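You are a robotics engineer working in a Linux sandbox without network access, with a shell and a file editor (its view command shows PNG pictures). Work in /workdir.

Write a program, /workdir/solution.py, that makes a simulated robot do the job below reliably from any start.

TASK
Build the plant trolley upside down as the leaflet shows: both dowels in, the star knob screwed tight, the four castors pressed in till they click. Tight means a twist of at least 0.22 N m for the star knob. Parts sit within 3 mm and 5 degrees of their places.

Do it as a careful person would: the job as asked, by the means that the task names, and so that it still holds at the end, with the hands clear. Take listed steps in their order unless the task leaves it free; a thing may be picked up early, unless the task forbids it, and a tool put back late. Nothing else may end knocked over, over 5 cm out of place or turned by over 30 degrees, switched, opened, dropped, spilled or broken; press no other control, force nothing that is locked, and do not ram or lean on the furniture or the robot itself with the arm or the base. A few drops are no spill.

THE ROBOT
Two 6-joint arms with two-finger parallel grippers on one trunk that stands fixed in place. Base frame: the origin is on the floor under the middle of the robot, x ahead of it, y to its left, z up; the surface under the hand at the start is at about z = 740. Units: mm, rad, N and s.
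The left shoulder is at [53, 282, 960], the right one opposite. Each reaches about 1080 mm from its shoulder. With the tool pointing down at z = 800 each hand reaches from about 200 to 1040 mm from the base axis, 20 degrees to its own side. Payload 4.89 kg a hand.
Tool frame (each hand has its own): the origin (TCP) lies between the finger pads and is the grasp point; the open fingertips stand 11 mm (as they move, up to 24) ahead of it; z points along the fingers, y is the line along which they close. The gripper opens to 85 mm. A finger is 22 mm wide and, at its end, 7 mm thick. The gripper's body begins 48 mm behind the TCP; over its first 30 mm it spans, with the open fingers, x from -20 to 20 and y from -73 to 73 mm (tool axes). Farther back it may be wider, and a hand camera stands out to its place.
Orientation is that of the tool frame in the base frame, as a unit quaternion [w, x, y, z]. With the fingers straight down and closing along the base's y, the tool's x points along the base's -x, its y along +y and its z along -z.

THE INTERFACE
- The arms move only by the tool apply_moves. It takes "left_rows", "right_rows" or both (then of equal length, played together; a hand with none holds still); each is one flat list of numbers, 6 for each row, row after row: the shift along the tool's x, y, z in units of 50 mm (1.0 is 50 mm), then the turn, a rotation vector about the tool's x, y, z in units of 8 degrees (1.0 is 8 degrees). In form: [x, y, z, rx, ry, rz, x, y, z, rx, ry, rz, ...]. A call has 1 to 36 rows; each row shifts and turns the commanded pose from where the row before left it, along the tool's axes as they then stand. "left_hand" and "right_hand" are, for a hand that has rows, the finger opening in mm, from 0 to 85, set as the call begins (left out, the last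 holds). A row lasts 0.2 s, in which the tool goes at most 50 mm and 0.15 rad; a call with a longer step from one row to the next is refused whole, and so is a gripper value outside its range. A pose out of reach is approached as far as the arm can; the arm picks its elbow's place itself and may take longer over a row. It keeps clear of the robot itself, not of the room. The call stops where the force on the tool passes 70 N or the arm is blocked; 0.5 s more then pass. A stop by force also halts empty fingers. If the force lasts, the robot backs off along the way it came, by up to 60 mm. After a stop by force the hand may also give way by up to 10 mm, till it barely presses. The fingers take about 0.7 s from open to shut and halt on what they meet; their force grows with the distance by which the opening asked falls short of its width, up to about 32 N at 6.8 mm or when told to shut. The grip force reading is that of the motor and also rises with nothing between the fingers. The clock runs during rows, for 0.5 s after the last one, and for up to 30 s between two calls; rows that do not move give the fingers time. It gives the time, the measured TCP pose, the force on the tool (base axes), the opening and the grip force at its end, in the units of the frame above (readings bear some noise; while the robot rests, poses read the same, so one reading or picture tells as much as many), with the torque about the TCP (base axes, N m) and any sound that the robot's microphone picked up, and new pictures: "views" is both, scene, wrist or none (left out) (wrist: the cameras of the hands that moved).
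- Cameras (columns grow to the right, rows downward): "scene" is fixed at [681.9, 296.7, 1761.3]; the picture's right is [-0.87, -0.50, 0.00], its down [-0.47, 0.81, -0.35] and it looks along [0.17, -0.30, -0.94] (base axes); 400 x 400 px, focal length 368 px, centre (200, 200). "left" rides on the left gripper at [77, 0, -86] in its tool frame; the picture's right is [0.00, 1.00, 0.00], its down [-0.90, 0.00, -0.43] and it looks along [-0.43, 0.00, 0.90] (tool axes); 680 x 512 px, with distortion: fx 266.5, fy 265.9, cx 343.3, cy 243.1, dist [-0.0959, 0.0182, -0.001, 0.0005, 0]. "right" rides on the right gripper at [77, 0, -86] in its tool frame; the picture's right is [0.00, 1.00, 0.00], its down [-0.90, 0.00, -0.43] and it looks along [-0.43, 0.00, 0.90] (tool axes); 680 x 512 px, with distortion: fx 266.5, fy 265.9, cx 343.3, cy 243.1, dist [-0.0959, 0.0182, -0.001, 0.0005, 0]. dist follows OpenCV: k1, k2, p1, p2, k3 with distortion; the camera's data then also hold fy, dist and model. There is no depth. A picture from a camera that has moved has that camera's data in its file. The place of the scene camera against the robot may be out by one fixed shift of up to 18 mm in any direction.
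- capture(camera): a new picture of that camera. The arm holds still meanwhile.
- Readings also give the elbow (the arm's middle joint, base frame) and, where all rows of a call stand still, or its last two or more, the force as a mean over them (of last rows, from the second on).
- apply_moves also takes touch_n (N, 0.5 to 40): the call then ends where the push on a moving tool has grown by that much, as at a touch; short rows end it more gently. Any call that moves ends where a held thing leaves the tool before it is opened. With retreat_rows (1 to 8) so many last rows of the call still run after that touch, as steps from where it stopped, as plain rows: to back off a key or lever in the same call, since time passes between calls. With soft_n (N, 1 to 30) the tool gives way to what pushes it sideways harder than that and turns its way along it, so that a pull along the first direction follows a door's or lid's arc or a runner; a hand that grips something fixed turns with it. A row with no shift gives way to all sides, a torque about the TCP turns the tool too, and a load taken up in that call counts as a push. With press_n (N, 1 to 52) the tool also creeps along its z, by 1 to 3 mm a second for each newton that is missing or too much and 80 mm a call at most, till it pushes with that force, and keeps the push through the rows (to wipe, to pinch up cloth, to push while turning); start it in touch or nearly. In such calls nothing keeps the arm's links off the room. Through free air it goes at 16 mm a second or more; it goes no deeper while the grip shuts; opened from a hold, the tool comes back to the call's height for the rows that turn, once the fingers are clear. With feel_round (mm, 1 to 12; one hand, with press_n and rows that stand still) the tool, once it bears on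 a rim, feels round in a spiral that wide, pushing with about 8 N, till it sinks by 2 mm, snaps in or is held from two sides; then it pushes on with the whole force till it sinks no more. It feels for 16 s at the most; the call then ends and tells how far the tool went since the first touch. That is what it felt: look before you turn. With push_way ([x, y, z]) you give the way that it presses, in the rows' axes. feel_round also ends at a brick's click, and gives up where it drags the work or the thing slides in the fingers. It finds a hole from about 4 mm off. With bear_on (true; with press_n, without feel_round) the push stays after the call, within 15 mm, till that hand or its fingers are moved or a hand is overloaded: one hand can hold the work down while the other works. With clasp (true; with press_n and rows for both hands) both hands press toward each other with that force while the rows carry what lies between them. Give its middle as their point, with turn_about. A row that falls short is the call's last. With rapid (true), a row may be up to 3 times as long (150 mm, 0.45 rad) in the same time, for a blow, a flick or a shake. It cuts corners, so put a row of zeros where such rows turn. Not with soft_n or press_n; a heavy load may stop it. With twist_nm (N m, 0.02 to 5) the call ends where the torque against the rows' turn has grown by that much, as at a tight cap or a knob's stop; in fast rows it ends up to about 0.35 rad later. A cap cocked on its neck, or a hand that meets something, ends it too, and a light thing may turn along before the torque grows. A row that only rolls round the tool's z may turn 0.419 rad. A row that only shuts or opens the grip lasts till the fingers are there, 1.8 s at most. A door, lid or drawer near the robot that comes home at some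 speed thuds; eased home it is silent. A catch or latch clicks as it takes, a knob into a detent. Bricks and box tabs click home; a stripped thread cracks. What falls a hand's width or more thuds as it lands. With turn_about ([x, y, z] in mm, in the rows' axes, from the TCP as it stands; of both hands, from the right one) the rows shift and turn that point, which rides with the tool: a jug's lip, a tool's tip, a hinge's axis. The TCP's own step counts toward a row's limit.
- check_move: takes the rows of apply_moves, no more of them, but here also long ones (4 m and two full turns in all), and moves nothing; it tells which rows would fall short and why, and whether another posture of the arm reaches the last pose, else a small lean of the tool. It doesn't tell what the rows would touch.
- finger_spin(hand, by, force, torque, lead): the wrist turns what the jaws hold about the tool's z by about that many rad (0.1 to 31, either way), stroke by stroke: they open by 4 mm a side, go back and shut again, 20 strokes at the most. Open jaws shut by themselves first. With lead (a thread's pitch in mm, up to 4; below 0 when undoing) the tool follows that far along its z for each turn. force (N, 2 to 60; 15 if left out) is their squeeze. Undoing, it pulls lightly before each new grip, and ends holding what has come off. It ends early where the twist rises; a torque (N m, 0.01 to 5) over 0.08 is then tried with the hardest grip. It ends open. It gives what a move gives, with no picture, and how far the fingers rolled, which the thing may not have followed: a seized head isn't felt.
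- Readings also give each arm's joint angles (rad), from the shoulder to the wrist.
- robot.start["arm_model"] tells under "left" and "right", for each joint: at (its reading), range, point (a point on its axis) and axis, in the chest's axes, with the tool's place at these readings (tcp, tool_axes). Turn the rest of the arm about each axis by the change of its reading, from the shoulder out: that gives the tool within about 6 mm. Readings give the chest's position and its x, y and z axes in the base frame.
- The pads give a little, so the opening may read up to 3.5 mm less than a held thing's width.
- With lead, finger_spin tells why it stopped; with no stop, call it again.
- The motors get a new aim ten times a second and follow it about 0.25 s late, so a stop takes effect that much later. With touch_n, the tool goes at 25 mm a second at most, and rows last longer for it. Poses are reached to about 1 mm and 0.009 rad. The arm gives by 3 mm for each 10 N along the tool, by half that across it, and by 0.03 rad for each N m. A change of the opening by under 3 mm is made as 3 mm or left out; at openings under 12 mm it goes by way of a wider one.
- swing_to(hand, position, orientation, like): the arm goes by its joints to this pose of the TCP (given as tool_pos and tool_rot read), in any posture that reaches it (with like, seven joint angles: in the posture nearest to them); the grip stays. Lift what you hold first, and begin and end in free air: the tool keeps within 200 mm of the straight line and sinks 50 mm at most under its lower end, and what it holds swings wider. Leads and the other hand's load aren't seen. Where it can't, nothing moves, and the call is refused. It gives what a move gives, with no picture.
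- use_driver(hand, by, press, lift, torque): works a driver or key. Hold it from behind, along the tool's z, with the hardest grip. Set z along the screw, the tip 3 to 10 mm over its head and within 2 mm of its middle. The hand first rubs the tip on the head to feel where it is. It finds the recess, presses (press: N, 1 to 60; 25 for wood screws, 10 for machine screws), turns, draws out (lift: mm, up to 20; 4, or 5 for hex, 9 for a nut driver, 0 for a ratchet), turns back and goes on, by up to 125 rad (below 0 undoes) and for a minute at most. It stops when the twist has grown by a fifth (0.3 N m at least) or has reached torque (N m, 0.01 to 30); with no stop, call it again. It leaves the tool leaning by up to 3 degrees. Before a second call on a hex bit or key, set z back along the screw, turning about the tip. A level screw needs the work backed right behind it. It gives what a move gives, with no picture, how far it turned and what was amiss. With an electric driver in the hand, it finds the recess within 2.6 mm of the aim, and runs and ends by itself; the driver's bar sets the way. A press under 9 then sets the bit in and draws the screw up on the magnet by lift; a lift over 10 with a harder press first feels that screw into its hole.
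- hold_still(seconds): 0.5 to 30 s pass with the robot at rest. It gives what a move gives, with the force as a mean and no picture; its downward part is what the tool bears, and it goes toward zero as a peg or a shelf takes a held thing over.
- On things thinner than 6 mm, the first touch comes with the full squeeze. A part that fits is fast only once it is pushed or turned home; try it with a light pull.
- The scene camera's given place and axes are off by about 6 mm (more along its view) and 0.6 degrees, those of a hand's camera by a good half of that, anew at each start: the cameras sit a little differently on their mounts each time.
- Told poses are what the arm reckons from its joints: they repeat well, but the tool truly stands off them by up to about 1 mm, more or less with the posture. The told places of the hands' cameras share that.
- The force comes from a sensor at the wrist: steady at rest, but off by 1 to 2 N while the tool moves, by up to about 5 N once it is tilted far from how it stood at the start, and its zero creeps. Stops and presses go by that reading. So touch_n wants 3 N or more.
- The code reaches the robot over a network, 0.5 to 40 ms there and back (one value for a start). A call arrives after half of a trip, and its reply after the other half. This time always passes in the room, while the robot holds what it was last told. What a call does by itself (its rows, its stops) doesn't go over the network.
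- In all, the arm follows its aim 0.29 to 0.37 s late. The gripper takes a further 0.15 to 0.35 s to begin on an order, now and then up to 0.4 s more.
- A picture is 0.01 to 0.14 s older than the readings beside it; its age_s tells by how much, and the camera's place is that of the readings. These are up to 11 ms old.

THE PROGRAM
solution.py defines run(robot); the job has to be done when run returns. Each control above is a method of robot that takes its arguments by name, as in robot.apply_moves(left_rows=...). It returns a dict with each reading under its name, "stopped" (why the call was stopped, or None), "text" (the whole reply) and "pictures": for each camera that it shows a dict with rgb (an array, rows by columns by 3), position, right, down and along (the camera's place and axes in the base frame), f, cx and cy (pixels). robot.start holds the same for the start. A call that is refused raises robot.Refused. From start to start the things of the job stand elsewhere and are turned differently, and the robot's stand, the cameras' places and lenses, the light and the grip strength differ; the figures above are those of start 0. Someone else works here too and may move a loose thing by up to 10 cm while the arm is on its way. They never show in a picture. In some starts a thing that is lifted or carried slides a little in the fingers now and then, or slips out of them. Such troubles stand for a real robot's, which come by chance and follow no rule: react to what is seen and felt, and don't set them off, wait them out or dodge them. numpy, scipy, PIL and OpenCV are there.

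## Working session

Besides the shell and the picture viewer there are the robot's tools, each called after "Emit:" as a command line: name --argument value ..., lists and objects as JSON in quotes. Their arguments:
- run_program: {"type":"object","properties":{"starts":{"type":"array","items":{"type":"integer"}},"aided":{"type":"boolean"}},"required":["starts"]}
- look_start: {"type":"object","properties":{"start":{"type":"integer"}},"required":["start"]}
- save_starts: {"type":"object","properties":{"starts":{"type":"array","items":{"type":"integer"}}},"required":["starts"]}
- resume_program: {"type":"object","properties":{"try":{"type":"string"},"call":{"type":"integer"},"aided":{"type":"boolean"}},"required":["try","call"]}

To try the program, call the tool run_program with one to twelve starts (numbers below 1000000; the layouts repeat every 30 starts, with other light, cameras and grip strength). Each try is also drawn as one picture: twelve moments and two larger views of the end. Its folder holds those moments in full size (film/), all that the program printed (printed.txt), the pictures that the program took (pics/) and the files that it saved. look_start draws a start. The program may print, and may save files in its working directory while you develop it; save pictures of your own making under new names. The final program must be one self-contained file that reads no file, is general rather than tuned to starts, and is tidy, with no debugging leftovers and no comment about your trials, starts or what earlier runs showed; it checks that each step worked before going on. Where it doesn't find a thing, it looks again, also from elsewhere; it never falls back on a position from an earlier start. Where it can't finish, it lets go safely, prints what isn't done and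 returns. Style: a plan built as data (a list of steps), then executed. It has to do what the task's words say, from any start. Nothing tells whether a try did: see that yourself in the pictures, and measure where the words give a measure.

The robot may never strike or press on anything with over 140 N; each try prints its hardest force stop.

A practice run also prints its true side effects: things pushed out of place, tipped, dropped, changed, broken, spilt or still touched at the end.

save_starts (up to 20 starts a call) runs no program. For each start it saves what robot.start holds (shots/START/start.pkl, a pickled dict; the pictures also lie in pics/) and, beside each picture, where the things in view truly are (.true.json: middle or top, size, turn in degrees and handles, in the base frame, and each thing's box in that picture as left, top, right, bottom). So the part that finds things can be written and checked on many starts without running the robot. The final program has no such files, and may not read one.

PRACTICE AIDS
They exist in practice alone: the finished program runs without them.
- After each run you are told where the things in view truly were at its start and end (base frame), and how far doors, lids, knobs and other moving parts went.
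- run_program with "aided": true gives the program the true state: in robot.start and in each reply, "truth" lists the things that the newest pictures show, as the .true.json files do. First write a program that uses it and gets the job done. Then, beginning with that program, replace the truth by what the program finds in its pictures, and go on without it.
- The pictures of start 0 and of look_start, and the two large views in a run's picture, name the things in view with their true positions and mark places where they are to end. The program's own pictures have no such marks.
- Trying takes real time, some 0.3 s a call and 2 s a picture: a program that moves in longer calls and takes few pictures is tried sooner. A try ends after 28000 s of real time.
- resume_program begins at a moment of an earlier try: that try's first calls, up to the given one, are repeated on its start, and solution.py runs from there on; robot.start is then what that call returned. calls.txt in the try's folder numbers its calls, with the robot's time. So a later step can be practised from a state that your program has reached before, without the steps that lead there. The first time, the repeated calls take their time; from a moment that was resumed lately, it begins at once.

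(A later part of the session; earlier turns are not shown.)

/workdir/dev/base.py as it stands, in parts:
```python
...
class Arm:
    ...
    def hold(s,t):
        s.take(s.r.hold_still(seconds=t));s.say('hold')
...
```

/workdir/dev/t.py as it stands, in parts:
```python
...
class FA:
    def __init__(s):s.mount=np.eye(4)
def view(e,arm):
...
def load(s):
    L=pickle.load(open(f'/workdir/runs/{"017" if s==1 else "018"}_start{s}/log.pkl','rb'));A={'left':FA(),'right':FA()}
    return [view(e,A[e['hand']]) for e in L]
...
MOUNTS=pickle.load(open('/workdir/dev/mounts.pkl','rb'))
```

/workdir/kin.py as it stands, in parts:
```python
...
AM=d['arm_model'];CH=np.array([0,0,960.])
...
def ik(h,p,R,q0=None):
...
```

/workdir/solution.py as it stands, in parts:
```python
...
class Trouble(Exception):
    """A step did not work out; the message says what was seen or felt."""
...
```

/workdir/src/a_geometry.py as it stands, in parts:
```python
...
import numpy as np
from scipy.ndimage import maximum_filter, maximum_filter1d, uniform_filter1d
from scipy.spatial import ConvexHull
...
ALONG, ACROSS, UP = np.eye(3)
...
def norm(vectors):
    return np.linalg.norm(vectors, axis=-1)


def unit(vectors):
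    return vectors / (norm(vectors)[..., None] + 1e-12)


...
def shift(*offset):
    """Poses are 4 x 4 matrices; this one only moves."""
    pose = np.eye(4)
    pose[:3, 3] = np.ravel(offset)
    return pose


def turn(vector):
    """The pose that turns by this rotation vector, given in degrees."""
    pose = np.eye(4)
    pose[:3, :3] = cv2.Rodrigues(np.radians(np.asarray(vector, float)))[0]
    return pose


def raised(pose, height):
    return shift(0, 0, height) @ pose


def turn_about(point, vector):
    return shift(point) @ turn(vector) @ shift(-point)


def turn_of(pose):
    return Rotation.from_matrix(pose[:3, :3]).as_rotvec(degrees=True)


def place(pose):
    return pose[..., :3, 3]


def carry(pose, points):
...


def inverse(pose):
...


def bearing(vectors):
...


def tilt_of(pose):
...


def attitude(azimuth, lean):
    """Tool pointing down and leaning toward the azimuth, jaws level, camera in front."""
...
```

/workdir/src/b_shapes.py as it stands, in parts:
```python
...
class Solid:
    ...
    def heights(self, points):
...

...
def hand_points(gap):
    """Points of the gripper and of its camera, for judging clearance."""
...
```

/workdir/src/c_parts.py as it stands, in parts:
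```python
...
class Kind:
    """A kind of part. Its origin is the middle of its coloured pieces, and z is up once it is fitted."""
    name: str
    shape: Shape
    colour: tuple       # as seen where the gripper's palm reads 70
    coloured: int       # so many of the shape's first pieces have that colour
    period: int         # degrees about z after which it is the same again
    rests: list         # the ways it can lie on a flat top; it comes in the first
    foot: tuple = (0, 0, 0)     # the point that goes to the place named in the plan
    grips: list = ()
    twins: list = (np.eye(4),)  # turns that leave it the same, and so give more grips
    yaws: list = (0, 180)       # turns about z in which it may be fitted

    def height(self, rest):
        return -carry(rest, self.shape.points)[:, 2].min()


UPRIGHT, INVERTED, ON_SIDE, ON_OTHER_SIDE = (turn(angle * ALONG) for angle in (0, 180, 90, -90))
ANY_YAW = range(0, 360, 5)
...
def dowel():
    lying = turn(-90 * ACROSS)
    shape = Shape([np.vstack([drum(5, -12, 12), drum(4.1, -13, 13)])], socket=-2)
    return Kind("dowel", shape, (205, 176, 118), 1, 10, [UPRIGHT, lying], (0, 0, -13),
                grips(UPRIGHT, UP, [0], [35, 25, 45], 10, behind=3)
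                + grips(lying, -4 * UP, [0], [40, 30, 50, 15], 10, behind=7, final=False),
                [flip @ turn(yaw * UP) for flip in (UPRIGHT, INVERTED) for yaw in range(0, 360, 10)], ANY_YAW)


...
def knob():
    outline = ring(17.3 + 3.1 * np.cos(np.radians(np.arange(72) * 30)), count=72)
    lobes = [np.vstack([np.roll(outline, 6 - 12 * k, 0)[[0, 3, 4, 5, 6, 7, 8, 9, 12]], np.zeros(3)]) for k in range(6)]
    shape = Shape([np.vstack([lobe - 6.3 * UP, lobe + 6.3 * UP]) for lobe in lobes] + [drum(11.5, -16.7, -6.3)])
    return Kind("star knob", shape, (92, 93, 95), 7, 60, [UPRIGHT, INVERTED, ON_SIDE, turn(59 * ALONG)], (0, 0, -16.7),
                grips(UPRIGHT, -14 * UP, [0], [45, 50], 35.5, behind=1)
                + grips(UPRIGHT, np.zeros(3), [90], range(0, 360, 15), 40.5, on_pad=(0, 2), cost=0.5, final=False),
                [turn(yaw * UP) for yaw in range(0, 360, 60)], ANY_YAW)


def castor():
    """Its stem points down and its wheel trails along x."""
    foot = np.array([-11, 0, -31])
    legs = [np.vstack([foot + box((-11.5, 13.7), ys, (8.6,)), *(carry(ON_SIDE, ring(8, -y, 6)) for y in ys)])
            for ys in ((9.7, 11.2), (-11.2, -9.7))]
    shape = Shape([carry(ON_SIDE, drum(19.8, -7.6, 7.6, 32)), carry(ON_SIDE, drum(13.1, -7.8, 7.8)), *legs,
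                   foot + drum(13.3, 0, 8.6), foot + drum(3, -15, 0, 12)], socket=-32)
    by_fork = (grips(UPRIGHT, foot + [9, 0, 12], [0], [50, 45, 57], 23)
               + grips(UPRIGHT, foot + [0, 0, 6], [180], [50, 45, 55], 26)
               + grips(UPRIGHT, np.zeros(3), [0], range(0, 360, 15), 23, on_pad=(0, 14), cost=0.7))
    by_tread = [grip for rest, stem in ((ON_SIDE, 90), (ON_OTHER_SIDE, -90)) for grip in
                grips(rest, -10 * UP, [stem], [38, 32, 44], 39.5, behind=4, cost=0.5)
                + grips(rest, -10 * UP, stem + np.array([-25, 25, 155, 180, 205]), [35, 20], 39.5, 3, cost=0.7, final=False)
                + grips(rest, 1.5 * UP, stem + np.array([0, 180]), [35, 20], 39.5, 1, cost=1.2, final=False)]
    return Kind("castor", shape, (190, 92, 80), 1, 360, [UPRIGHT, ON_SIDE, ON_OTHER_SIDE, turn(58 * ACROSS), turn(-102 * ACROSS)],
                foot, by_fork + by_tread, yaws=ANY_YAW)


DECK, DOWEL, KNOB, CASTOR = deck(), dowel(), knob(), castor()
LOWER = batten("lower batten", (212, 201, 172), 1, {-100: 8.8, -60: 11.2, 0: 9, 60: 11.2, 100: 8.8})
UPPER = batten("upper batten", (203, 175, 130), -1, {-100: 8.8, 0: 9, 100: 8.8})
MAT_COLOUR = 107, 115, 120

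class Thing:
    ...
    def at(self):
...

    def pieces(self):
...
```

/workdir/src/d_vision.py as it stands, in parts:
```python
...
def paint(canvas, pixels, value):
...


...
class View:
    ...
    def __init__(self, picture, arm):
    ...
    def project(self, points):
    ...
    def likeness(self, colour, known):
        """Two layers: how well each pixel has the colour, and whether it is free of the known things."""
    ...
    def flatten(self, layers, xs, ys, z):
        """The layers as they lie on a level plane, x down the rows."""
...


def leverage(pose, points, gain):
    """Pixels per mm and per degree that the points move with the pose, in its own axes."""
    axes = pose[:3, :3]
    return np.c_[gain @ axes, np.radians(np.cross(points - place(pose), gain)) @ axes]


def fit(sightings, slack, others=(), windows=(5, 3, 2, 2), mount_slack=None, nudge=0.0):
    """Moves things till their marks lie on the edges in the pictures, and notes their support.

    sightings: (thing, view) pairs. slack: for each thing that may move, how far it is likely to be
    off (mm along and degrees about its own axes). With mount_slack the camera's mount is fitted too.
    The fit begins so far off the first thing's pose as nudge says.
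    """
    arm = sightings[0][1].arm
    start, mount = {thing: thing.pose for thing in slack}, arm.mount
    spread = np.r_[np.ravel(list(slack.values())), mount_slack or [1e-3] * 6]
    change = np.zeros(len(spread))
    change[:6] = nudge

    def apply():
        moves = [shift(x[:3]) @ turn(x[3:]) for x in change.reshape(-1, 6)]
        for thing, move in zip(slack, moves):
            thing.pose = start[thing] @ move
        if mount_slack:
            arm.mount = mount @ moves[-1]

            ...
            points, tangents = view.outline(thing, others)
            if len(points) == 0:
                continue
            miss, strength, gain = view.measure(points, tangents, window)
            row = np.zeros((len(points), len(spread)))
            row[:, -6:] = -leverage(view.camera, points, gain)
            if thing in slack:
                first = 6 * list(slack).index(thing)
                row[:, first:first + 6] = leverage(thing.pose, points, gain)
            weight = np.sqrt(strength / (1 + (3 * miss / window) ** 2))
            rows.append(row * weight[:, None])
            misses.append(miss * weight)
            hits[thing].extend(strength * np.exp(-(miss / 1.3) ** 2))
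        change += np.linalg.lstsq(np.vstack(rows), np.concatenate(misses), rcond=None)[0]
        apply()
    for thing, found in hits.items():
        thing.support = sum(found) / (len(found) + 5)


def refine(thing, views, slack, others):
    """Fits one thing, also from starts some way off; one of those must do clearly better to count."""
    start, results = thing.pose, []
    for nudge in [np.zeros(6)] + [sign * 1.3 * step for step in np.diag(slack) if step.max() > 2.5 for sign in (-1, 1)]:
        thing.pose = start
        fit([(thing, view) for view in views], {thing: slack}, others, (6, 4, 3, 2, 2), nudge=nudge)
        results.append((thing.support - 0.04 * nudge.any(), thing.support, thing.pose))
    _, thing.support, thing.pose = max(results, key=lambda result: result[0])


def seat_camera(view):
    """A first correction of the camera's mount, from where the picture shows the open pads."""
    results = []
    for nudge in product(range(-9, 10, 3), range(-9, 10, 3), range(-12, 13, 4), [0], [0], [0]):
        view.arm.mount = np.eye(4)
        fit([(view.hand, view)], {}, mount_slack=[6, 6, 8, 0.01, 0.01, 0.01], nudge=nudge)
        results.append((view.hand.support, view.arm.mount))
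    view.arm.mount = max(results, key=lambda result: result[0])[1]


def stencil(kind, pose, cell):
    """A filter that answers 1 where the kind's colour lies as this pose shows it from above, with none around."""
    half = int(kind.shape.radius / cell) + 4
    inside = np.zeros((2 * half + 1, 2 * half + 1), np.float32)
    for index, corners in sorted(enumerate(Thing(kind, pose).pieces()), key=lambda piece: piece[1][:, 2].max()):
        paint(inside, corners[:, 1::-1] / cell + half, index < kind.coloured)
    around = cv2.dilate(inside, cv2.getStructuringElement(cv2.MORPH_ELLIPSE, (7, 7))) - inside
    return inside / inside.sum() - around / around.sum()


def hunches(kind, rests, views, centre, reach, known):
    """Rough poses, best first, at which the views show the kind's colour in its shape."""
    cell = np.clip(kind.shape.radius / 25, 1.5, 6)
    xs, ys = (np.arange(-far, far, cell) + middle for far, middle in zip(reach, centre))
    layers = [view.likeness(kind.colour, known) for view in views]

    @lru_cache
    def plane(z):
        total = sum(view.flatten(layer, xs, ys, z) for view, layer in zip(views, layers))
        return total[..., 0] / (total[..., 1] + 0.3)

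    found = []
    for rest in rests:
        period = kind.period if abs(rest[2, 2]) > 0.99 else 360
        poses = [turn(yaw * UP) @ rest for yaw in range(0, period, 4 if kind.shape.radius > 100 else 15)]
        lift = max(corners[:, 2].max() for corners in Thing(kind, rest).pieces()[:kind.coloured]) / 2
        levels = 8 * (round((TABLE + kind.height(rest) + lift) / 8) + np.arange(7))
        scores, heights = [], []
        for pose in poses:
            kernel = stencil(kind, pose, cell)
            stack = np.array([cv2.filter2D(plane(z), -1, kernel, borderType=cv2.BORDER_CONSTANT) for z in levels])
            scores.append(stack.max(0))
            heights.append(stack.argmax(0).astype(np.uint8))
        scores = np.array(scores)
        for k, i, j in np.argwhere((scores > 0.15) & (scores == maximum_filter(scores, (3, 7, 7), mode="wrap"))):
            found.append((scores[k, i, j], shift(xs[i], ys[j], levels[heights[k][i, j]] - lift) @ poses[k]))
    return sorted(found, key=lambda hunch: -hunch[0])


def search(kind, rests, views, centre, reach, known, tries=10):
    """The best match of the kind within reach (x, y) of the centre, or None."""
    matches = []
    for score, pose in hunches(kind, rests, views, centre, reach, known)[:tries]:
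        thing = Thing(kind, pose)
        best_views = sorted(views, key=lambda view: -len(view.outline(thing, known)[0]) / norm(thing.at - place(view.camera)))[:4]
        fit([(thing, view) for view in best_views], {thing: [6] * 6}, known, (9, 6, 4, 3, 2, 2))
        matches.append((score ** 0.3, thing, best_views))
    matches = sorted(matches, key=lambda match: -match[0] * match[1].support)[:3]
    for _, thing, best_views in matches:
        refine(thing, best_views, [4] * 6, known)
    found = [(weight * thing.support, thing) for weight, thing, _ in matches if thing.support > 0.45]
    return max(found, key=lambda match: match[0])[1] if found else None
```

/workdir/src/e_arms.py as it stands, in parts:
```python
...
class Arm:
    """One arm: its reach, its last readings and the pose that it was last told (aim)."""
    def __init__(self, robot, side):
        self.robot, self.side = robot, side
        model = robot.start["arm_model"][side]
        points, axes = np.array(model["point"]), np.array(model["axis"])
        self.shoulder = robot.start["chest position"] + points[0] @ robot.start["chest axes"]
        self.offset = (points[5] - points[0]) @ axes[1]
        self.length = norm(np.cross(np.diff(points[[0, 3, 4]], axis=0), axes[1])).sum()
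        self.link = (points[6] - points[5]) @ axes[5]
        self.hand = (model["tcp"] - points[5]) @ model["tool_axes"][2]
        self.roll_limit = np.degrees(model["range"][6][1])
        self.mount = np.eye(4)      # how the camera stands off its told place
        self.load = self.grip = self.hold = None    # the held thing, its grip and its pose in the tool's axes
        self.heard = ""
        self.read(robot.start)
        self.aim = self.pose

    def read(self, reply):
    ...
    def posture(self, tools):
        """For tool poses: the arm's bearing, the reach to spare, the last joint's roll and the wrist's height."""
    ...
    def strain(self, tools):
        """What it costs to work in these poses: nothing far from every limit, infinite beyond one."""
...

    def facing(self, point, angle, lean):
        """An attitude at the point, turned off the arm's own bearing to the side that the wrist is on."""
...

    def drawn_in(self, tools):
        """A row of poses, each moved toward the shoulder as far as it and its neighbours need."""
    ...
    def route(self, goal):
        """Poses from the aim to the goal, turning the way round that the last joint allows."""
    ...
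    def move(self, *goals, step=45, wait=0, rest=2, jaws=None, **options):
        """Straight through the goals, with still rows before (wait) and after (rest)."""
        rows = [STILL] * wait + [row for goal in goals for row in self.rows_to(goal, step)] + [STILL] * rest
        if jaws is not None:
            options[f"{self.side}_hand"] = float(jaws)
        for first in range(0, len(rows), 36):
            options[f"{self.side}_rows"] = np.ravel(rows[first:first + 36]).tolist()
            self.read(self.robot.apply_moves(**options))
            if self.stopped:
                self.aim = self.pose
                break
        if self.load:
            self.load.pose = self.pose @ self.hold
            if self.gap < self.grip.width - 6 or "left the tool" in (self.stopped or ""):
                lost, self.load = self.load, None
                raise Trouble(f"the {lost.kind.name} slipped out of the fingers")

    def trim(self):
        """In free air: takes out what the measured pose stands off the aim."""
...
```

```bash
cd /workdir; python - <<'EOF'
import re
def sub(f,a,b,n=1):
    s=open(f).read(); assert a in s,(f,a); open(f,'w').write(s.replace(a,b) if n==0 else s.replace(a,b,n))
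sub('src/e_arms.py',"self.link = (points[6] - points[5]) @ axes[5]","self.link = abs((points[6] - points[5]) @ axes[5])")
sub('src/a_geometry.py',"import maximum_filter, maximum_filter1d, uniform_filter1d","import maximum_filter")
sub('src/d_vision.py','''def leverage(pose, points, gain):
    """Pixels per mm and per degree that the points move with the pose, in its own axes."""
    axes = pose[:3, :3]
    return np.c_[gain @ axes, np.radians(np.cross(points - place(pose), gain)) @ axes]''','''def leverage(frame, points, gain):
    """Pixels that the points move for each mm along and each degree about the frame's axes."""
    axes = frame[:3, :3]
    return np.c_[gain @ axes, np.radians(np.cross(points - place(frame), gain)) @ axes]''')
sub('src/d_vision.py','''    off (mm along and degrees about its own axes). With mount_slack the camera's mount is fitted too.
    The fit begins so far off the first thing's pose as nudge says.
    """
    arm = sightings[0][1].arm
''','''    off (mm along and degrees about the base's axes; the tool's, if it is held). With mount_slack the
    camera's mount is fitted too. The fit begins so far off the first thing's pose as nudge says.
    """
    arm = sightings[0][1].arm
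    frames = {thing: arm.pose if thing is arm.load else shift(thing.at) for thing in slack}
''')
sub('src/d_vision.py',"thing.pose = start[thing] @ move","thing.pose = frames[thing] @ move @ inverse(frames[thing]) @ start[thing]")
sub('src/d_vision.py',"leverage(thing.pose, points, gain)\n","leverage(frames[thing], points, gain)\n")
s=open('src/d_vision.py').read()
a=s.index('def refine(');b=s.index('def seat_camera')
s=s[:a]+'''def refine(thing, views, slack, others):
    """Fits one thing, also from starts some way off; one of those must do clearly better to count."""
    start, results = thing.pose, []
    for nudge in [np.zeros(6)] + [sign * 1.3 * step for step in np.diag(slack) if step.max() > 2.5 for sign in (-1, 1)]:
        thing.pose = start
        fit([(thing, view) for view in views], {thing: slack}, others, (6, 4, 3, 2, 2), nudge=nudge)
        results.append((thing.support - 0.04 * nudge.any(), thing.support, thing.pose))
    _, thing.support, thing.pose = max(results, key=lambda result: result[0])


def levelled(thing):
    """The pose nearest to the thing's own in which it lies in one of its rests."""
    ups = np.array([(rest @ twin)[2, :3] for rest in thing.kind.rests for twin in thing.kind.twins]) @ thing.pose[:3, :3].T
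    up = ups[ups[:, 2].argmax()]
    return turn_about(thing.at, unit(np.cross(up, UP)) * np.degrees(np.arccos(min(up[2], 1)))) @ thing.pose


def locate(thing, views, others):
    """Fits a thing that is not held. It is taken to lie level unless the pictures say otherwise."""
    before = Thing(thing.kind, levelled(thing))
    refine(thing, views, [4] * 6, others)
    after = Thing(thing.kind, levelled(thing))
    rest = [other for other in others if other is not thing]
    for level in (before, after):
        fit([(level, view) for view in views], {level: [4, 4, 4, 0.05, 0.05, 4]}, rest, (6, 4, 3, 2, 2))
    level = max(before, after, key=lambda level: level.support)
    if level.support > thing.support - 0.06:
        thing.pose, thing.support = level.pose, level.support


'''+s[b:]
s=s.replace("refine(thing, best_views, [4] * 6, known)","locate(thing, best_views, known)").replace("scores > 0.15","scores > 0.08")
open('src/d_vision.py','w').write(s)

sub('src/c_parts.py',"""    yaws: list = (0, 180)       # turns about z in which it may be fitted
""","""    yaws: list = (0, 180)       # turns about z in which it may be fitted
    lays: list = (np.eye(4),)   # the rests in which it is laid down for a change of grip
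    stroke: float = 0.0         # the hand must be free to turn it so far, clockwise, where it is fitted
""")
sub('src/c_parts.py',"for yaw in range(0, 360, 10)], ANY_YAW)","for yaw in range(0, 360, 10)],\n                ANY_YAW, [UPRIGHT, lying])")
sub('src/c_parts.py',"for yaw in range(0, 360, 60)], ANY_YAW)","for yaw in range(0, 360, 60)], range(0, 360, 2), [UPRIGHT, INVERTED, ON_SIDE], 60)")
sub('src/c_parts.py',"yaws=ANY_YAW)","yaws=ANY_YAW, lays=[ON_SIDE, ON_OTHER_SIDE])")
sub('src/c_parts.py',"MAT_COLOUR = 107, 115, 120","MAT_COLOUR, TABLE_COLOUR = (107, 115, 120), (205, 190, 155)")
sub('dev/t.py',"def __init__(s):s.mount=np.eye(4)","def __init__(s):s.mount=np.eye(4);s.load=None")
EOF
cat > /tmp/t1.py <<'EOF'
exec(open('/workdir/dev/t.py').read())
import kin
class Rb: pass
r=Rb();r.start=pickle.load(open('/workdir/shots/0/start.pkl','rb'))
for side,sg in(('left',1),('right',-1)):
    a=Arm(r,side);print(side,a.shoulder,a.offset,a.length,a.link,a.hand,a.roll_limit,len(hand_points(40)))
    for p,az,lean in(((965,40,800),-35,35),((965,40,800),35,35),((850,-230,800),90,55),((850,-200,800),-90,57),((750,0,780),0,0),((750,0,780),180,30),((750,0,780),120,30)):
        T=shift(p)@attitude(az,lean)
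        best=min((kin.ik(side,np.array(p,float),T[:3,:3],np.r_[kin.AM[side]['at'][:6],q]) for q in(-2.5,0,2.5)),key=lambda x:x[1])
        print(p,az,lean,np.array(a.posture(T)),'q',best[0][3].round(2),np.degrees(best[0][6]).round(),round(best[1],1),a.strain(T))
# table colour
for s in range(1,10):
    V=load(s);v=V[0];v.arm.mount=MOUNTS[s]
    palm=np.median(v.image[-70:-10,310:370],(0,1))
    out=[]
    for p in((760,250,740),(780,-120,740),(1150,-120,740),(830,130,755)):
        u,w=v.project(np.array(p,float)).astype(int)
        out.append((v.image[w-2:w+3,u-2:u+3].mean((0,1))*70/palm).round() if 0<u<680 and 0<w<512 else None)
    print(s,palm.round(),out)
EOF
PYTHONPATH=/workdir python /tmp/t1.py
```

```text
Traceback (most recent call last):
  File "/tmp/t1.py", line 1, in <module>
    exec(open('/workdir/dev/t.py').read())
    ~~~~^^^^^^^^^^^^^^^^^^^^^^^^^^^^^^^^^^
  File "<string>", line 2, in <module>
  File "<string>", line 10, in <module>
ModuleNotFoundError: No module named 'cv2'
```

```bash
cd /workdir; rm dev/t1.py; sed -i 's/MAT_COLOUR, TABLE_COLOUR = .*/MAT_COLOUR, TABLE_COLOUR = (101, 108, 113), (215, 202, 172)/' src/c_parts.py
cat > src/f_floor.py <<'EOF'


# --------------------------------------------------------------------- floor

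def disc(radius):
    return cv2.getStructuringElement(cv2.MORPH_ELLIPSE, (2 * round(radius / Floor.CELL) + 1,) * 2)


class Floor:
    """Heights on a grid over the table: those that are known (sure) and those that are feared."""
    CELL = 2.5
    XS, YS = np.arange(200, 1400, CELL), np.arange(-900, 900, CELL)

    def __init__(self):
        self.ground = np.full((len(self.XS), len(self.YS)), TABLE, np.float32)
        self.clutter = self.ground + 60
        self.bare = np.zeros(self.ground.shape, np.uint8)
        self.furnish([])

    def cells(self, points):
        return (points[..., :2] - [self.XS[0], self.YS[0]]) / self.CELL

    def survey(self, views, things, mat_level):
        """Tells the mat and the bare table by their colours. Anything else on the mat is a low holder."""
        def plain(colour, z):
            total = sum(view.flatten(view.likeness(colour, things), self.XS, self.YS, z) for view in views)
            return cv2.morphologyEx(np.uint8(total[..., 0] > 0.2 * total[..., 1] + 0.01), cv2.MORPH_CLOSE, disc(3))

        mat = plain(MAT_COLOUR, mat_level)
        _, labels, sizes, _ = cv2.connectedComponentsWithStats(cv2.morphologyEx(mat, cv2.MORPH_OPEN, disc(5)))
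        extent = np.zeros_like(mat)
        if len(sizes) > 1:
            paint(extent, np.argwhere(labels == 1 + sizes[1:, cv2.CC_STAT_AREA].argmax())[:, ::-1], 1)
        self.bare = cv2.morphologyEx(plain(TABLE_COLOUR, TABLE), cv2.MORPH_CLOSE, disc(20)) & ~extent
        self.ground = np.where(extent, mat_level, TABLE).astype(np.float32)
        near_mat = cv2.dilate(extent, disc(30))
        self.clutter = self.ground + np.float32(np.where(mat & extent | self.bare, 0, np.where(near_mat, 12, 60)))

    def furnish(self, things):
        """Puts these things, and no others, on the map."""
        tops = np.zeros_like(self.ground)
        for corners in sorted((corners for thing in things for corners in thing.pieces()), key=lambda c: c[:, 2].max()):
            paint(tops, self.cells(corners)[:, ::-1], corners[:, 2].max())
        self.sure = np.maximum(self.ground, tops)
        self.feared = np.maximum(self.clutter, cv2.dilate(tops, disc(3)))
        self.shunned = cv2.dilate(self.feared, disc(20))

    def depth(self, heights, points):
        """How far the deepest of the points (along the last axis but one) lies under these heights."""
        i, j = np.moveaxis(np.clip(self.cells(points).round(), 0, np.array(heights.shape) - 1).astype(int), -1, 0)
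        return (heights[i, j] - points[..., 2]).max(-1)

    def crowding(self, points):
        return np.maximum(self.depth(self.sure, points), 0) + np.clip(self.depth(self.feared, points) + 1, 0, 20) / 12

    def clearings(self, radius, near):
        """A few places near the point with room for a thing of that radius on the bare table."""
        room = cv2.distanceTransform(self.bare & (self.sure == TABLE), cv2.DIST_L2, 5) * self.CELL
        i, j = np.nonzero(room > min(radius, room.max() - 5))
        places, found = np.c_[self.XS[i], self.YS[j], np.full(len(i), TABLE)], []
        while len(places) and len(found) < 4 and room.max() > 30:
            found.append(places[norm(places - near).argmin()])
            places = places[norm(places - found[-1]) > 100]
        return found
EOF
cat > src/g_planner.py <<'EOF'


# ------------------------------------------------------------ choosing grips

@dataclass
class Transfer:
    """One arm takes the thing, which has the pose start, to the pose end: its goal or a place to lay it down."""
    cost: float
    arm: Arm
    grip: Grip
    thing: Thing
    start: np.ndarray
    end: np.ndarray
    final: bool


def effort(arm, grip, tools, floor, blind=0.5):
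    """What it costs to grip in these tool poses. With the camera underneath, the hand sees little."""
    cost = arm.strain(tools) + blind * (tools[..., 2, 0] < -0.1)
    reached = np.isfinite(cost)
    cost[reached] += floor.crowding(carry(tools[reached], hand_points(grip.opening)))
    return cost


def fitting_effort(arm, grip, goals, stroke, floor):
    if not grip.final:
        return np.full(len(goals), np.inf)
    tools = np.array([goals @ turn(-angle * UP) @ grip.tool for angle in {0, stroke}])
    unbroken = np.ptp(arm.posture(tools)[2], axis=0) < 150
    return np.where(unbroken, effort(arm, grip, tools, floor, blind=3).sum(0), np.inf)


def best_transfer(arms, things, goal, floor, everything, failures):
    """The cheapest first leg that brings one of the things (all of a kind) to the goal.

    If no grip suits both ends, the thing is laid on the table, as often as needed, for a change of grip.
    Tool poses like those in failures cost more.
    """
    kind, ways = things[0].kind, list(product(arms, things[0].kind.grips))
    twins, goals = np.array(kind.twins), np.array([goal @ turn(yaw * UP) for yaw in kind.yaws])
    floor.furnish(everything)
    middle = np.mean([arm.shoulder for arm in arms], 0) + 660 * ALONG
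    lays = np.reshape([shift(spot + kind.height(rest) * UP) @ turn(yaw * UP) @ rest for spot, rest, yaw in
                       product(floor.clearings(kind.shape.radius + 35, middle), kind.lays, range(0, 360, 20))], (-1, 4, 4))
    fitting = np.array([fitting_effort(arm, grip, goals, kind.stroke, floor) for arm, grip in ways])
    handling = np.array([effort(arm, grip, lays[:, None] @ twins @ grip.tool, floor) for arm, grip in ways])
    grip_costs = np.array([[grip.cost] for _, grip in ways])
    onward = np.full(len(lays), np.inf)
    for _ in range(4):
        end_costs = np.c_[fitting, handling[:, :, 0] + onward + 2.5] + grip_costs
        onward = (handling.min(2) + end_costs.min(1)[:, None]).min(0)

    ends, options = np.vstack([goals, lays]), []
    for thing in things:
        floor.furnish([other for other in everything if other is not thing])
        starts = thing.pose @ twins
        for (arm, grip), end_cost in zip(ways, end_costs):
            tools = starts @ grip.approach
            cost = effort(arm, grip, tools, floor)
            for failure in failures:
                cost += 1.5 * np.exp(-(((tools - failure) / [0.4, 0.4, 0.4, 20]) ** 2).sum((1, 2)))
            if np.isfinite(cost.min() + end_cost.min()):
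                rolls = [arm.posture(poses)[2] for poses in (arm.aim, tools[:, None], ends @ grip.tool)]
                cost = cost[:, None] + end_cost + np.abs(rolls[1] - rolls[0]) / 2000 + np.abs(rolls[2] - rolls[1]) / 400
                i, j = np.unravel_index(cost.argmin(), cost.shape)
                options.append(Transfer(cost[i, j], arm, grip, thing, starts[i], ends[j], j < len(goals)))
    if not options:
        raise Trouble(f"no hand can bring the {kind.name} from where it lies to its place")
    return min(options, key=lambda option: option.cost)
EOF
cat > src/h_cell.py <<'EOF'


# ------------------------------------------------------------------ the cell

STIFFNESS = 1.6     # N for each mm that a hand is told to go beyond what it bears on


class Cell:
    """The two arms, what is known of the table, and the skills that the plan is carried out with."""

    def __init__(self, robot, wanted):
        self.arms = [Arm(robot, side) for side in ("left", "right")]
        self.floor = Floor()
        self.fitted, self.loose = [], []
        self.missing = [(kind, None) for kind in wanted]    # with the place where each was last
        self.failures = []

    @property
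    def things(self):
        return self.fitted + self.loose

    def part(self, kind):
        return next(thing for thing in self.fitted if thing.kind is kind)

    # ---- moving through free air

    def travel(self, arm, goal, jaws=None):
        """To the goal or as near as the arm reaches, no higher over things than needed."""
        self.floor.furnish([thing for thing in self.things if thing is not arm.load])
        points = hand_points(round(max(arm.gap, jaws or 0)))
        if arm.load:
            points = np.vstack([points, carry(arm.hold, arm.load.shape.points)])
        way = arm.route(goal)
        lifts = np.maximum(self.floor.depth(self.floor.shunned, carry(way, points)) + 10, 0)
        order = np.arange(len(way))
        lifts = (lifts - 6 * np.maximum(np.abs(order[:, None] - order) - 1, 0)).max(1)
        high = arm.drawn_in(np.array([raised(pose, lift) for pose, lift in zip(way, lifts)]))
        arm.move(*high, way[-1], jaws=jaws)
        if arm.stopped:
            raise Trouble(f"the {arm.side} arm met something on its way")

    def park(self, arm):
        point = arm.shoulder + [560, 40 * np.sign(arm.shoulder[1]), 70]
        if norm(place(arm.aim) - point) > 20:
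            self.travel(arm, shift(point) @ arm.facing(point, 30, 20))

    def make_room_for(self, arm):
        for other in self.arms:
            if other is not arm:
                self.park(other)

    # ---- finding things

    def look_at(self, arm, point, angle, distance):
        """A picture of the point from so far off, with the hand leaning toward it from one side."""
        self.make_room_for(arm)
        self.travel(arm, shift(point) @ arm.facing(point, angle, 32) @ shift(-15, 0, -distance), jaws=None if arm.load else 85)
        return arm.look()

    def look_round(self, arm, point, distance=150):
        return [self.look_at(arm, point, angle, distance + extra) for angle, extra in ((25, 40), (70, 0))]

    def find_deck(self):
        for (ahead, aside), arm in product(((800, 130), (850, 400), (600, 0)), self.arms):
            point = np.array([ahead, aside * np.sign(arm.shoulder[1]), TABLE])
            view = self.look_at(arm, point, 25, 260)
            seat_camera(view)
            deck = search(DECK, DECK.rests, [view], point, (400, 450), [], tries=4)
            if deck:
                return deck
        raise Trouble("the deck is nowhere to be seen")

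    def survey(self):
        """Finds the deck, fits each camera's mount on it and on the pads, and looks over the table."""
        deck, views = self.find_deck(), []
        if self.fitted:
            motion = deck.pose @ inverse(self.fitted[0].pose)
            motion = turn_about(deck.at, 180 * UP * (motion[0, 0] < 0)) @ motion
            for thing in self.fitted:
                thing.pose = motion @ thing.pose
        self.fitted = self.fitted or [deck]
        deck = self.fitted[0]
        for arm in self.arms:
            pair = self.look_round(arm, deck.at - 30 * ALONG, 110)
            seat_camera(pair[0])
            deck.pose = levelled(deck)
            fit([(thing, view) for view in pair for thing in (deck, view.hand)], {deck: [8, 8, 8, 0.05, 0.05, 4]}, self.things,
                (12, 9, 6, 4, 3, 2, 2), mount_slack=[2, 2, 2, 0.4, 0.4, 0.4])
            side = np.sign(arm.shoulder[1]) * ACROSS
            views += pair + self.look_round(arm, deck.at - 70 * ALONG + 290 * side)
            views.append(self.look_at(arm, deck.at - 260 * ALONG + 60 * side, 25, 200))
        for deep in (False, True):
            self.take_stock(views, deck.at, (300, 520), deep)
        self.floor.survey(views, self.things, deck.at[2] - DECK.height(UPRIGHT))

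    def take_stock(self, views, centre, reach, any_rest=True):
        for entry in list(self.missing):
            kind = entry[0]
            thing = search(kind, kind.rests if any_rest else kind.rests[:1], views, centre, reach, self.things)
            if thing:
                self.missing = [other for other in self.missing if other is not entry]
                self.loose.append(thing)

    def lose(self, thing):
        self.loose.remove(thing)
        self.missing.append((thing.kind, thing.at))

    def loose_parts(self, kind):
        """The loose parts of a kind. What went missing is looked for where it was last, then everywhere."""
        for last in [last for _, last in self.missing if last is not None]:
            point = np.r_[last[:2], self.fitted[0].at[2]]
            for arm in sorted(self.arms, key=lambda arm: norm(arm.shoulder - point)):
                if any(other is last for _, other in self.missing):
                    self.take_stock(self.look_round(arm, point), point, (220, 220))
        self.missing = [(lost, None) for lost, _ in self.missing]
        if not any(thing.kind is kind for thing in self.loose):
            self.survey()
        things = [thing for thing in self.loose if thing.kind is kind]
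        if not things:
            raise Trouble(f"no {kind.name} is to be seen")
        return things

    # ---- taking and leaving

    def pick(self, transfer):
        arm, thing, grip = transfer.arm, transfer.thing, transfer.grip
        self.make_room_for(arm)
        thing.pose, views = transfer.start, []
        for back, up in ((60, 65), (0, 45)):
            tool = thing.pose @ grip.approach
            self.travel(arm, shift(up * UP - back * unit(tool[:3, 2] * [1, 1, 0])) @ tool, jaws=85)
            views.append(arm.look())
        start = thing.pose
        locate(thing, views, self.things)
        latest = Thing(thing.kind, thing.pose)
        fit([(latest, views[-1])], {latest: [0.5] * 6}, [other for other in self.things if other is not thing])
        if min(thing.support, latest.support) < 0.4:
            thing.pose = start
            self.lose(thing)
            raise Trouble(f"the {thing.kind.name} is not where it was")
        tool = thing.pose @ grip.approach
        if np.isinf(arm.strain(tool)):
            raise Trouble(f"the {thing.kind.name} lies out of reach of that grip")
        self.failures.append(tool)
        arm.move(raised(tool, 32), jaws=grip.opening)
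        arm.trim()
        arm.move(raised(tool, 6), step=4, touch_n=8, rest=0)
        if not arm.stopped:
            arm.move(tool, step=3, touch_n=8)
        if norm(place(arm.pose) - place(tool)) > 2.5:
            self.withdraw(arm)
            raise Trouble(f"the hand met something above the {thing.kind.name}")
        arm.move(wait=2, jaws=0)
        if not -3.5 < arm.gap - grip.width < 2:
            self.let_go(arm, grip)
            self.lose(thing)
            raise Trouble(f"the fingers did not get the {thing.kind.name} as meant")
        self.failures.pop()
        error = inverse(arm.pose) @ tool
        arm.hold = shift(place(error) * [1, 0, 1]) @ turn(turn_of(error) * ACROSS) @ inverse(grip.tool)
        arm.load, arm.grip, arm.origin = thing, grip, arm.pose @ arm.hold
        arm.move(raised(arm.aim, 20), step=8, rest=0)

    def withdraw(self, arm, height=50):
        arm.move(*arm.drawn_in(np.array([raised(arm.pose, height * share) for share in (0.5, 1)])), step=20)

    def let_go(self, arm, grip):
        arm.load = None
        arm.move(wait=3, jaws=grip.opening)
        self.withdraw(arm)

    def check_hold(self, arm, view):
        """Sees whether the held thing has slid in the fingers."""
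        thing, expected, results = arm.load, arm.pose @ arm.hold, []
        for slack, bonus in (([0.7, 0.2, 0.7, 0.1, 0.3, 0.15], 0.05), ([3, 0.2, 3, 0.1, 5, 0.15], 0)):
            thing.pose = expected
            refine(thing, [view], slack, [])
            results.append((thing.support + bonus, thing.pose))
        support, pose = max(results, key=lambda result: result[0])
        thing.pose = pose if support > 0.4 else expected
        arm.hold = inverse(arm.pose) @ thing.pose

    def lower(self, arm, tool, touch=6):
        """Straight down to just beyond the pose, or till the load bears. Returns how far short it ended."""
        arm.move(raised(tool, -2), step=3, touch_n=touch)
        return place(arm.pose)[2] - place(tool)[2]

    def lay_down(self, arm, pose):
        thing = arm.load
        self.travel(arm, raised(pose, 20) @ inverse(arm.hold))
        self.check_hold(arm, arm.look())
        tool = pose @ inverse(arm.hold)
        arm.move(raised(tool, 20))
        arm.trim()
        self.lower(arm, raised(tool, -4), touch=4)
        arm.move(shift(*(place(arm.pose) - place(arm.aim)) * UP) @ arm.aim)
        self.let_go(arm, arm.grip)
        return thing

    def recover(self):
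        """After trouble: notes what was dropped, puts back what is still held and lifts the hands."""
        for arm in self.arms:
            if arm.load:
                try:
                    self.withdraw(arm, 30)
                    self.lay_down(arm, arm.origin)
                except Trouble as trouble:
                    print(trouble)
                    self.let_go(arm, arm.grip)
            while arm.dropped:
                self.lose(arm.dropped.pop())
                self.withdraw(arm, 30)

    # ---- fitting

    def offer(self, arm, step, work, seat):
        """Brings the held part into its place, seat being its pose in the work's axes, without force."""
        def tool(height=0.0):
            return raised(work.pose @ seat @ inverse(arm.hold), height)

        def look():
            view = arm.look()
            self.check_hold(arm, view)
            refine(work, [view], [3, 3, 1, 0.1, 0.1, 1.5], self.things)
            return work.support

        for _ in range(4):
            self.travel(arm, shift(-45 * unit(tool()[:3, 2] * [1, 1, 0])) @ tool(step.entry + 25))
            if look() < 0.35:
                self.survey()
                continue
            self.travel(arm, tool(step.entry + 20))
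            arm.move(tool(step.entry + 6), step=15)
            look()
            arm.move(tool(step.entry + 4))
            arm.trim()
            short = self.lower(arm, tool(step.rest))
            if short > 2.5:
                arm.move(rest=5, press_n=8, feel_round=3, push_way=(-UP @ arm.aim[:3, :3]).tolist())
                arm.aim = arm.pose
                short = place(arm.pose)[2] - place(tool(step.rest))[2]
                if 2.5 < short < step.entry - step.rest - 3:
                    short = self.lower(arm, shift(0, 0, -short) @ arm.pose)
            if short <= 2.5:
                return
            self.withdraw(arm, step.entry + 10 - short)
        raise Trouble(f"the {arm.load.kind.name} does not go in")

    def press(self, arm, force, until=None):
        """Pushes straight down with up to so much force, or till the sound until is heard, and eases off."""
        arm.heard = ""
        for share in (0.8, 1, 1):
            bearing_now = STIFFNESS * (place(arm.pose)[2] - place(arm.aim)[2])
            if bearing_now < share * force - 2 and not (until and until in arm.heard):
                arm.move(raised(arm.aim, (bearing_now - share * force) / STIFFNESS), step=4)
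        arm.move(raised(arm.aim, place(arm.pose)[2] - place(arm.aim)[2] - 1), step=8)

    def push_home(self, arm):
        self.press(arm, 12)

    def click_in(self, arm):
        self.press(arm, 33, until="snap")
        if "snap" not in arm.heard:
            raise Trouble(f"the {arm.load.kind.name} did not click")

    def screw_tight(self, arm, pitch=1.25):
        """Turns the held knob clockwise, stroke by stroke, till its twist holds the wrist back."""
        knob, grip, stroke = arm.load, arm.grip, arm.load.kind.stroke
        axis, start = knob.at, raised(arm.aim, place(arm.pose)[2] - place(arm.aim)[2])

        def arc(first, last, push=0.0):
            return [raised(turn_about(axis, -angle * UP) @ start, -push - angle * pitch / 360)
                    for angle in np.linspace(first, last, 1 + int(np.ceil(abs(last - first) / 7.5)))[1:]]

        def turned(pose):
            return -turn_of(pose @ inverse(start))[2]

        arm.move(*arc(0, stroke, push=4))
        arm.move(*arc(stroke - 1, stroke))
        idle = arm.force[2]
        arm.move(raised(arm.aim, 4), step=4)
        if idle - arm.force[2] < 3:
            arm.move(*arc(stroke, 0, push=-6))
            raise Trouble("the thread did not take")
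        arm.move(raised(arm.aim, -4), step=4)
        arm.load = None
        for _ in range(60):
            arm.move(*arc(stroke, 0), wait=5, rest=0, jaws=grip.opening)
            start = raised(start, -stroke * pitch / 360)
            arm.move(*arc(0, stroke), wait=5, jaws=0, twist_nm=0.45)
            if abs(arm.gap - grip.width) > 4:
                break
            if not arm.stopped:
                continue
            angle, firm = turned(arm.pose), 0
            while angle < stroke and firm < 2:
                arm.move(*arc(angle, min(angle + 3, stroke)))
                angle = min(angle + 3, stroke)
                firm = firm + 1 if angle - turned(arm.pose) > 0.8 and arm.gap > grip.width + 0.3 else 0
            if firm == 2:
                arm.move(*arc(angle, angle - 1))
                arm.load = knob
                return
        arm.load = knob
        raise Trouble("the star knob does not come tight")

    def confirm(self, arm, thing, goal):
        """Lets go and sees that the part sits in its place."""
        self.let_go(arm, arm.grip)
        views = []
        for back in (0, 60):
            self.travel(arm, shift(-back * unit(arm.aim[:3, 2] * [1, 1, 0])) @ arm.aim, jaws=85)
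            views.append(arm.look())
        locate(thing, views, self.things)
        off, askew = norm(thing.at - place(goal)), tilt_of(thing.pose)
        if thing.support < 0.4:
            self.lose(thing)
            raise Trouble(f"the {thing.kind.name} is not seen in its place")
        if off > 2.8 or askew > 4.5:
            raise Trouble(f"the {thing.kind.name} sits {off:.1f} mm and {askew:.0f} degrees off its place")
        self.loose.remove(thing)
        self.fitted.append(thing)

    def fit_part(self, step, onto, spot):
        self.failures = []
        for _ in range(12):
            try:
                things, work = self.loose_parts(step.kind), self.part(onto)
                seat = shift(spot) @ turn(step.yaw * UP) @ shift(-np.array(step.kind.foot))
                transfer = best_transfer(self.arms, things, work.pose @ seat, self.floor, self.things, self.failures)
                seat = inverse(work.pose) @ transfer.end
                self.pick(transfer)
                if not transfer.final:
                    self.lay_down(transfer.arm, transfer.end)
                    continue
                self.offer(transfer.arm, step, work, seat)
                step.fasten(self, transfer.arm)
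                return self.confirm(transfer.arm, transfer.thing, work.pose @ seat)
            except Trouble as trouble:
                print(f"{step.name}: {trouble}")
                self.recover()
        raise Trouble("it failed too often")

    def carry_out(self, step):
        """Fills the step's places, the farthest first."""
        for onto, spot in sorted(step.places, key=lambda entry: -norm((self.part(entry[0]).pose @ shift(entry[1]))[:2, 3])):
            self.fit_part(step, onto, spot)
EOF
cat > src/i_plan.py <<'EOF'


# ---------------------------------------------------------------------- plan

@dataclass
class Step:
    name: str
    kind: Kind
    places: list        # for each part: what it is fitted to, and where its foot ends in that part's axes
    entry: float        # so far above that it first meets the work
    fasten: callable
    rest: float = 0.0   # so far above that it rests before it is made fast
    yaw: float = 0.0


PLAN = [
    Step("put in the dowels", DOWEL, [(DECK, (x, 0, -10)) for x in (-60, 60)], 10, Cell.push_home),
    Step("lay the lower batten over stud and dowels", LOWER, [(DECK, (0, 0, 0))], 27, Cell.push_home),
    Step("lay the upper batten across it", UPPER, [(LOWER, (0, 0, -9))], 27, Cell.push_home, yaw=90),
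    Step("screw the star knob tight", KNOB, [(DECK, (0, 0, 18))], 9, Cell.screw_tight, rest=7.5),
    Step("press in the castors", CASTOR, [(batten, (x, 0, 9)) for batten in (LOWER, UPPER) for x in (-100, 100)],
         15, Cell.click_in, rest=3),
]


def run(robot):
    cell = Cell(robot, [step.kind for step in PLAN for _ in step.places])
    to_do = list(PLAN)
    try:
        cell.survey()
        while to_do:
            cell.carry_out(to_do[0])
            print("done:", to_do.pop(0).name)
    except (Trouble, robot.Refused) as trouble:
        print(f"stopped: {trouble}; not done:", ", ".join(step.name for step in to_do))
        cell.recover()
    for arm in cell.arms:
        try:
            cell.park(arm)
        except (Trouble, robot.Refused) as trouble:
            print(trouble)
EOF
python - <<'EOF'
def sub(f,a,b,n=1):
    s=open(f).read(); assert a in s,(f,a); open(f,'w').write(s.replace(a,b,n))
sub('src/e_arms.py',"""        self.heard = ""
        self.read(robot""","""        self.origin = None          # the pose from which that thing was taken
        self.dropped, self.heard = [], ""
        self.read(robot""")
sub('src/e_arms.py',"""                lost, self.load = self.load, None
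                raise Trouble(f"the {lost.kind.name} slipped out of the fingers")""","""                self.dropped.append(self.load)
                self.load = None
                raise Trouble(f"the {self.dropped[-1].kind.name} slipped out of the fingers")""")
EOF
cat > src/z_dev.py <<'EOF'


# ================= development only
import pickle, time, traceback
np.set_printoptions(precision=1, suppress=True, linewidth=220)
LOG, TRUTH, CALLS = [], [], [0]
NAMES = {"deck": "trolley deck", "dowel": "locating dowel", "castor": "stem castor"}
TRUE_CENTRE = {"deck": (0, 0, 6), "star knob": (0, 0, -5.2), "castor": (-2.25, 0, -13.1)}
DROPS = {}      # {(kind name, nth travel while held): share of the way}
STOP_AFTER = None
def six(M): return np.r_[place(M), turn_of(M)]
def true_off(thing):
    c = carry(thing.pose, np.array([TRUE_CENTRE.get(thing.kind.name, (0, 0, 0))], float))[0]
    s = f"{thing.kind.name} at {thing.at} yaw {bearing(thing.pose[:3,0]):.1f} tilt {tilt_of(thing.pose):.1f} sup {thing.support:.2f}"
    t = [x for x in TRUTH if x["name"] == NAMES.get(thing.kind.name, thing.kind.name)]
    if not t: return s
    x = min(t, key=lambda x: norm(np.array(x["centre"]) - c))
    d = c - x["centre"]
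    return s + f" | err {d} true yaw {x['yaw']} tilt {x['tilt']}" + (" <<<<" if norm(d) > 2.5 else "")
class Spy:
    def __init__(s, r): s.r = r; s.start = r.start; s.Refused = r.Refused
    def __getattr__(s, n):
        def f(**k):
            o = getattr(s.r, n)(**k); CALLS[0] += 1; s.last = o
            if n == "capture":
                t = o.get("truth"); TRUTH[:] = (t["things"] if isinstance(t, dict) else t) or []
            return o
        return f
def say(arm, tag):
    print(f"  [{CALLS[0]} {arm.robot.last['clock']:.0f}s] {arm.side[0]} {tag} p{place(arm.pose)} e{place(arm.pose)-place(arm.aim)} er{turn_of(arm.pose@inverse(arm.aim))} F{arm.force} gap {arm.gap} spare {arm.posture(arm.pose)[1]:.0f} roll {arm.posture(arm.pose)[2]:.0f}", (arm.stopped or "")[:70], arm.heard)
def hook(owner, name, before=None, after=None):
    old = getattr(owner, name) if owner else globals()[name]
    def new(*a, **k):
        if before: before(*a, **k)
        r = old(*a, **k)
        if after: after(r, *a, **k)
        return r
    setattr(owner, name, new) if owner else globals().__setitem__(name, new)
def logged(view, arm):
    pic = arm.robot.last["pictures"][arm.side]
    LOG.append(dict(hand=arm.side, pic={**pic, "rgb": cv2.imencode(".png", pic["rgb"])[1]}, p=place(arm.pose), R=arm.pose[:3, :3], gap=arm.gap, truth=list(TRUTH), mount=arm.mount, call=CALLS[0],
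                    things=[(t.kind.name, t.pose) for t in CELL[0].things], load=arm.load and (arm.load.kind.name, arm.hold)))
CELL = []
hook(Cell, "__init__", after=lambda r, c, *a: CELL.append(c))
hook(Arm, "look", after=logged)
def surveyed(r, c):
    for a in c.arms: print("  mount", a.side, six(a.mount).round(2).tolist())
    for t in c.things: print("  found", t.kind.name, t.at, round(bearing(t.pose[:3, 0]), 1), round(tilt_of(t.pose), 1), round(t.support, 2))
    print("  missing", [k.name for k, _ in c.missing], "views", len(LOG), "cpu", round(time.process_time()))
    if STOP_AFTER == "survey": raise KeyboardInterrupt
hook(Cell, "survey", after=surveyed)
def chosen(t, *a):
    g = t.grip; f = lambda T: f"az {bearing(T[:3,2]):.0f} lean {180-tilt_of(T):.0f} cam {T[2,0]:.1f} spare {t.arm.posture(T)[1]:.0f} roll {t.arm.posture(T)[2]:.0f}"
    print(f"PLAN {t.thing.kind.name} {t.thing.at} {t.arm.side} cost {t.cost:.2f} w {g.width} slant {g.slant} | {f(t.start@g.approach)} -> {place(t.end)} {f(t.end@g.tool)}", "" if t.final else "LAY DOWN")
hook(None, "best_transfer", after=chosen)
_locate = locate
def locate(thing, views, others):
    _locate(thing, views, others)
    if CELL and thing in CELL[0].things: print(f"  v{len(LOG)-1} located", true_off(thing))
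hook(Cell, "check_hold", before=lambda c, a, v: setattr(a, "h0", a.hold), after=lambda r, c, a, v: print(f"  v{len(LOG)-1} hold d{six(a.hold@inverse(a.h0))}", true_off(a.load)))
_refine = refine
def refine(thing, views, slack, others):
    p = thing.pose; _refine(thing, views, slack, others)
    if CELL and thing in CELL[0].fitted: print(f"  v{len(LOG)-1} work d{thing.at-place(p)}", true_off(thing))
_move = Arm.move
def move(arm, *g, **k):
    try: _move(arm, *g, **k)
    finally:
        quiet = "twist_nm" in k and not arm.stopped or (k.get("jaws") and k.get("wait") == 5) or (k.get("touch_n") == 8 and not arm.stopped)
        if not quiet and (arm.stopped or k.get("jaws") == 0 or "touch_n" in k or "press_n" in k or k.get("step") == 4 or arm.heard or norm(place(arm.pose) - place(arm.aim)) > 2 and k.get("rest") != 0 or (VERBOSE[0] and len(g) == 1)):
            say(arm, " ".join(f"{a}={b}" for a, b in k.items() if a in ("jaws", "touch_n", "press_n", "twist_nm")))
            if "snap" not in arm.heard: arm.heard = ""
Arm.move = move
VERBOSE = [0]
_screw = Cell.screw_tight
def screw(c, a):
    VERBOSE[0] = 1
    try: _screw(c, a)
    finally: VERBOSE[0] = 0
PLAN[3].fasten = screw
hook(Cell, "confirm", before=lambda c, a, *r: setattr(a, "heard", ""))
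_run = run
def run(robot):
    try: _run(Spy(robot))
    except KeyboardInterrupt: pass
    except Exception: print(traceback.format_exc())
    finally:
        print("calls", CALLS[0], "views", len(LOG), "cpu", round(time.process_time()))
        pickle.dump(LOG, open("log.pkl", "wb"))
EOF
cat > dev/build.sh <<'EOF'
#!/bin/bash
# build.sh            -> final program;  build.sh dev ['python line' ...] -> with logging
cd /workdir; cat src/[a-y]_*.py > solution.py
if [ "$1" = dev ]; then shift; cat src/z_dev.py >> solution.py; for l in "$@"; do echo "$l" >> solution.py; done; fi
python -m pyflakes solution.py 2>/dev/null; python -c "import solution" && wc -l solution.py
EOF
chmod +x dev/build.sh; dev/build.sh dev 'STOP_AFTER="survey"'; python -c "
import json;d=json.load(open('/workdir/shots/0/pics/000_scene.true.json'));d=d['things'] if isinstance(d,dict) else d
for x in d:print(x['name'],x['centre'],x['size'])"
```

```text
1288 solution.py
lower batten [935.0, 302.0, 774.0] [240.0, 40.0, 18.0]
upper batten [935.0, 388.0, 774.0] [240.0, 40.0, 18.0]
locating dowel [840.0, 230.0, 768.0] [10.0, 10.0, 26.0]
locating dowel [900.0, 230.0, 768.0] [10.0, 10.0, 26.0]
star knob [850.0, -130.0, 766.0] [41.0, 36.0, 23.0]
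stem castor [845.0, -224.0, 790.0] [45.0, 28.0, 66.0]
stem castor [845.0, -309.0, 790.0] [45.0, 28.0, 66.0]
stem castor [925.0, -224.0, 790.0] [45.0, 28.0, 66.0]
stem castor [925.0, -309.0, 790.0] [45.0, 28.0, 66.0]Traceback (most recent call last):
  File "<string>", line 3, in <module>
    for x in d:print(x['name'],x['centre'],x['size'])
                                           ~^^^^^^^^
KeyError: 'size'
```

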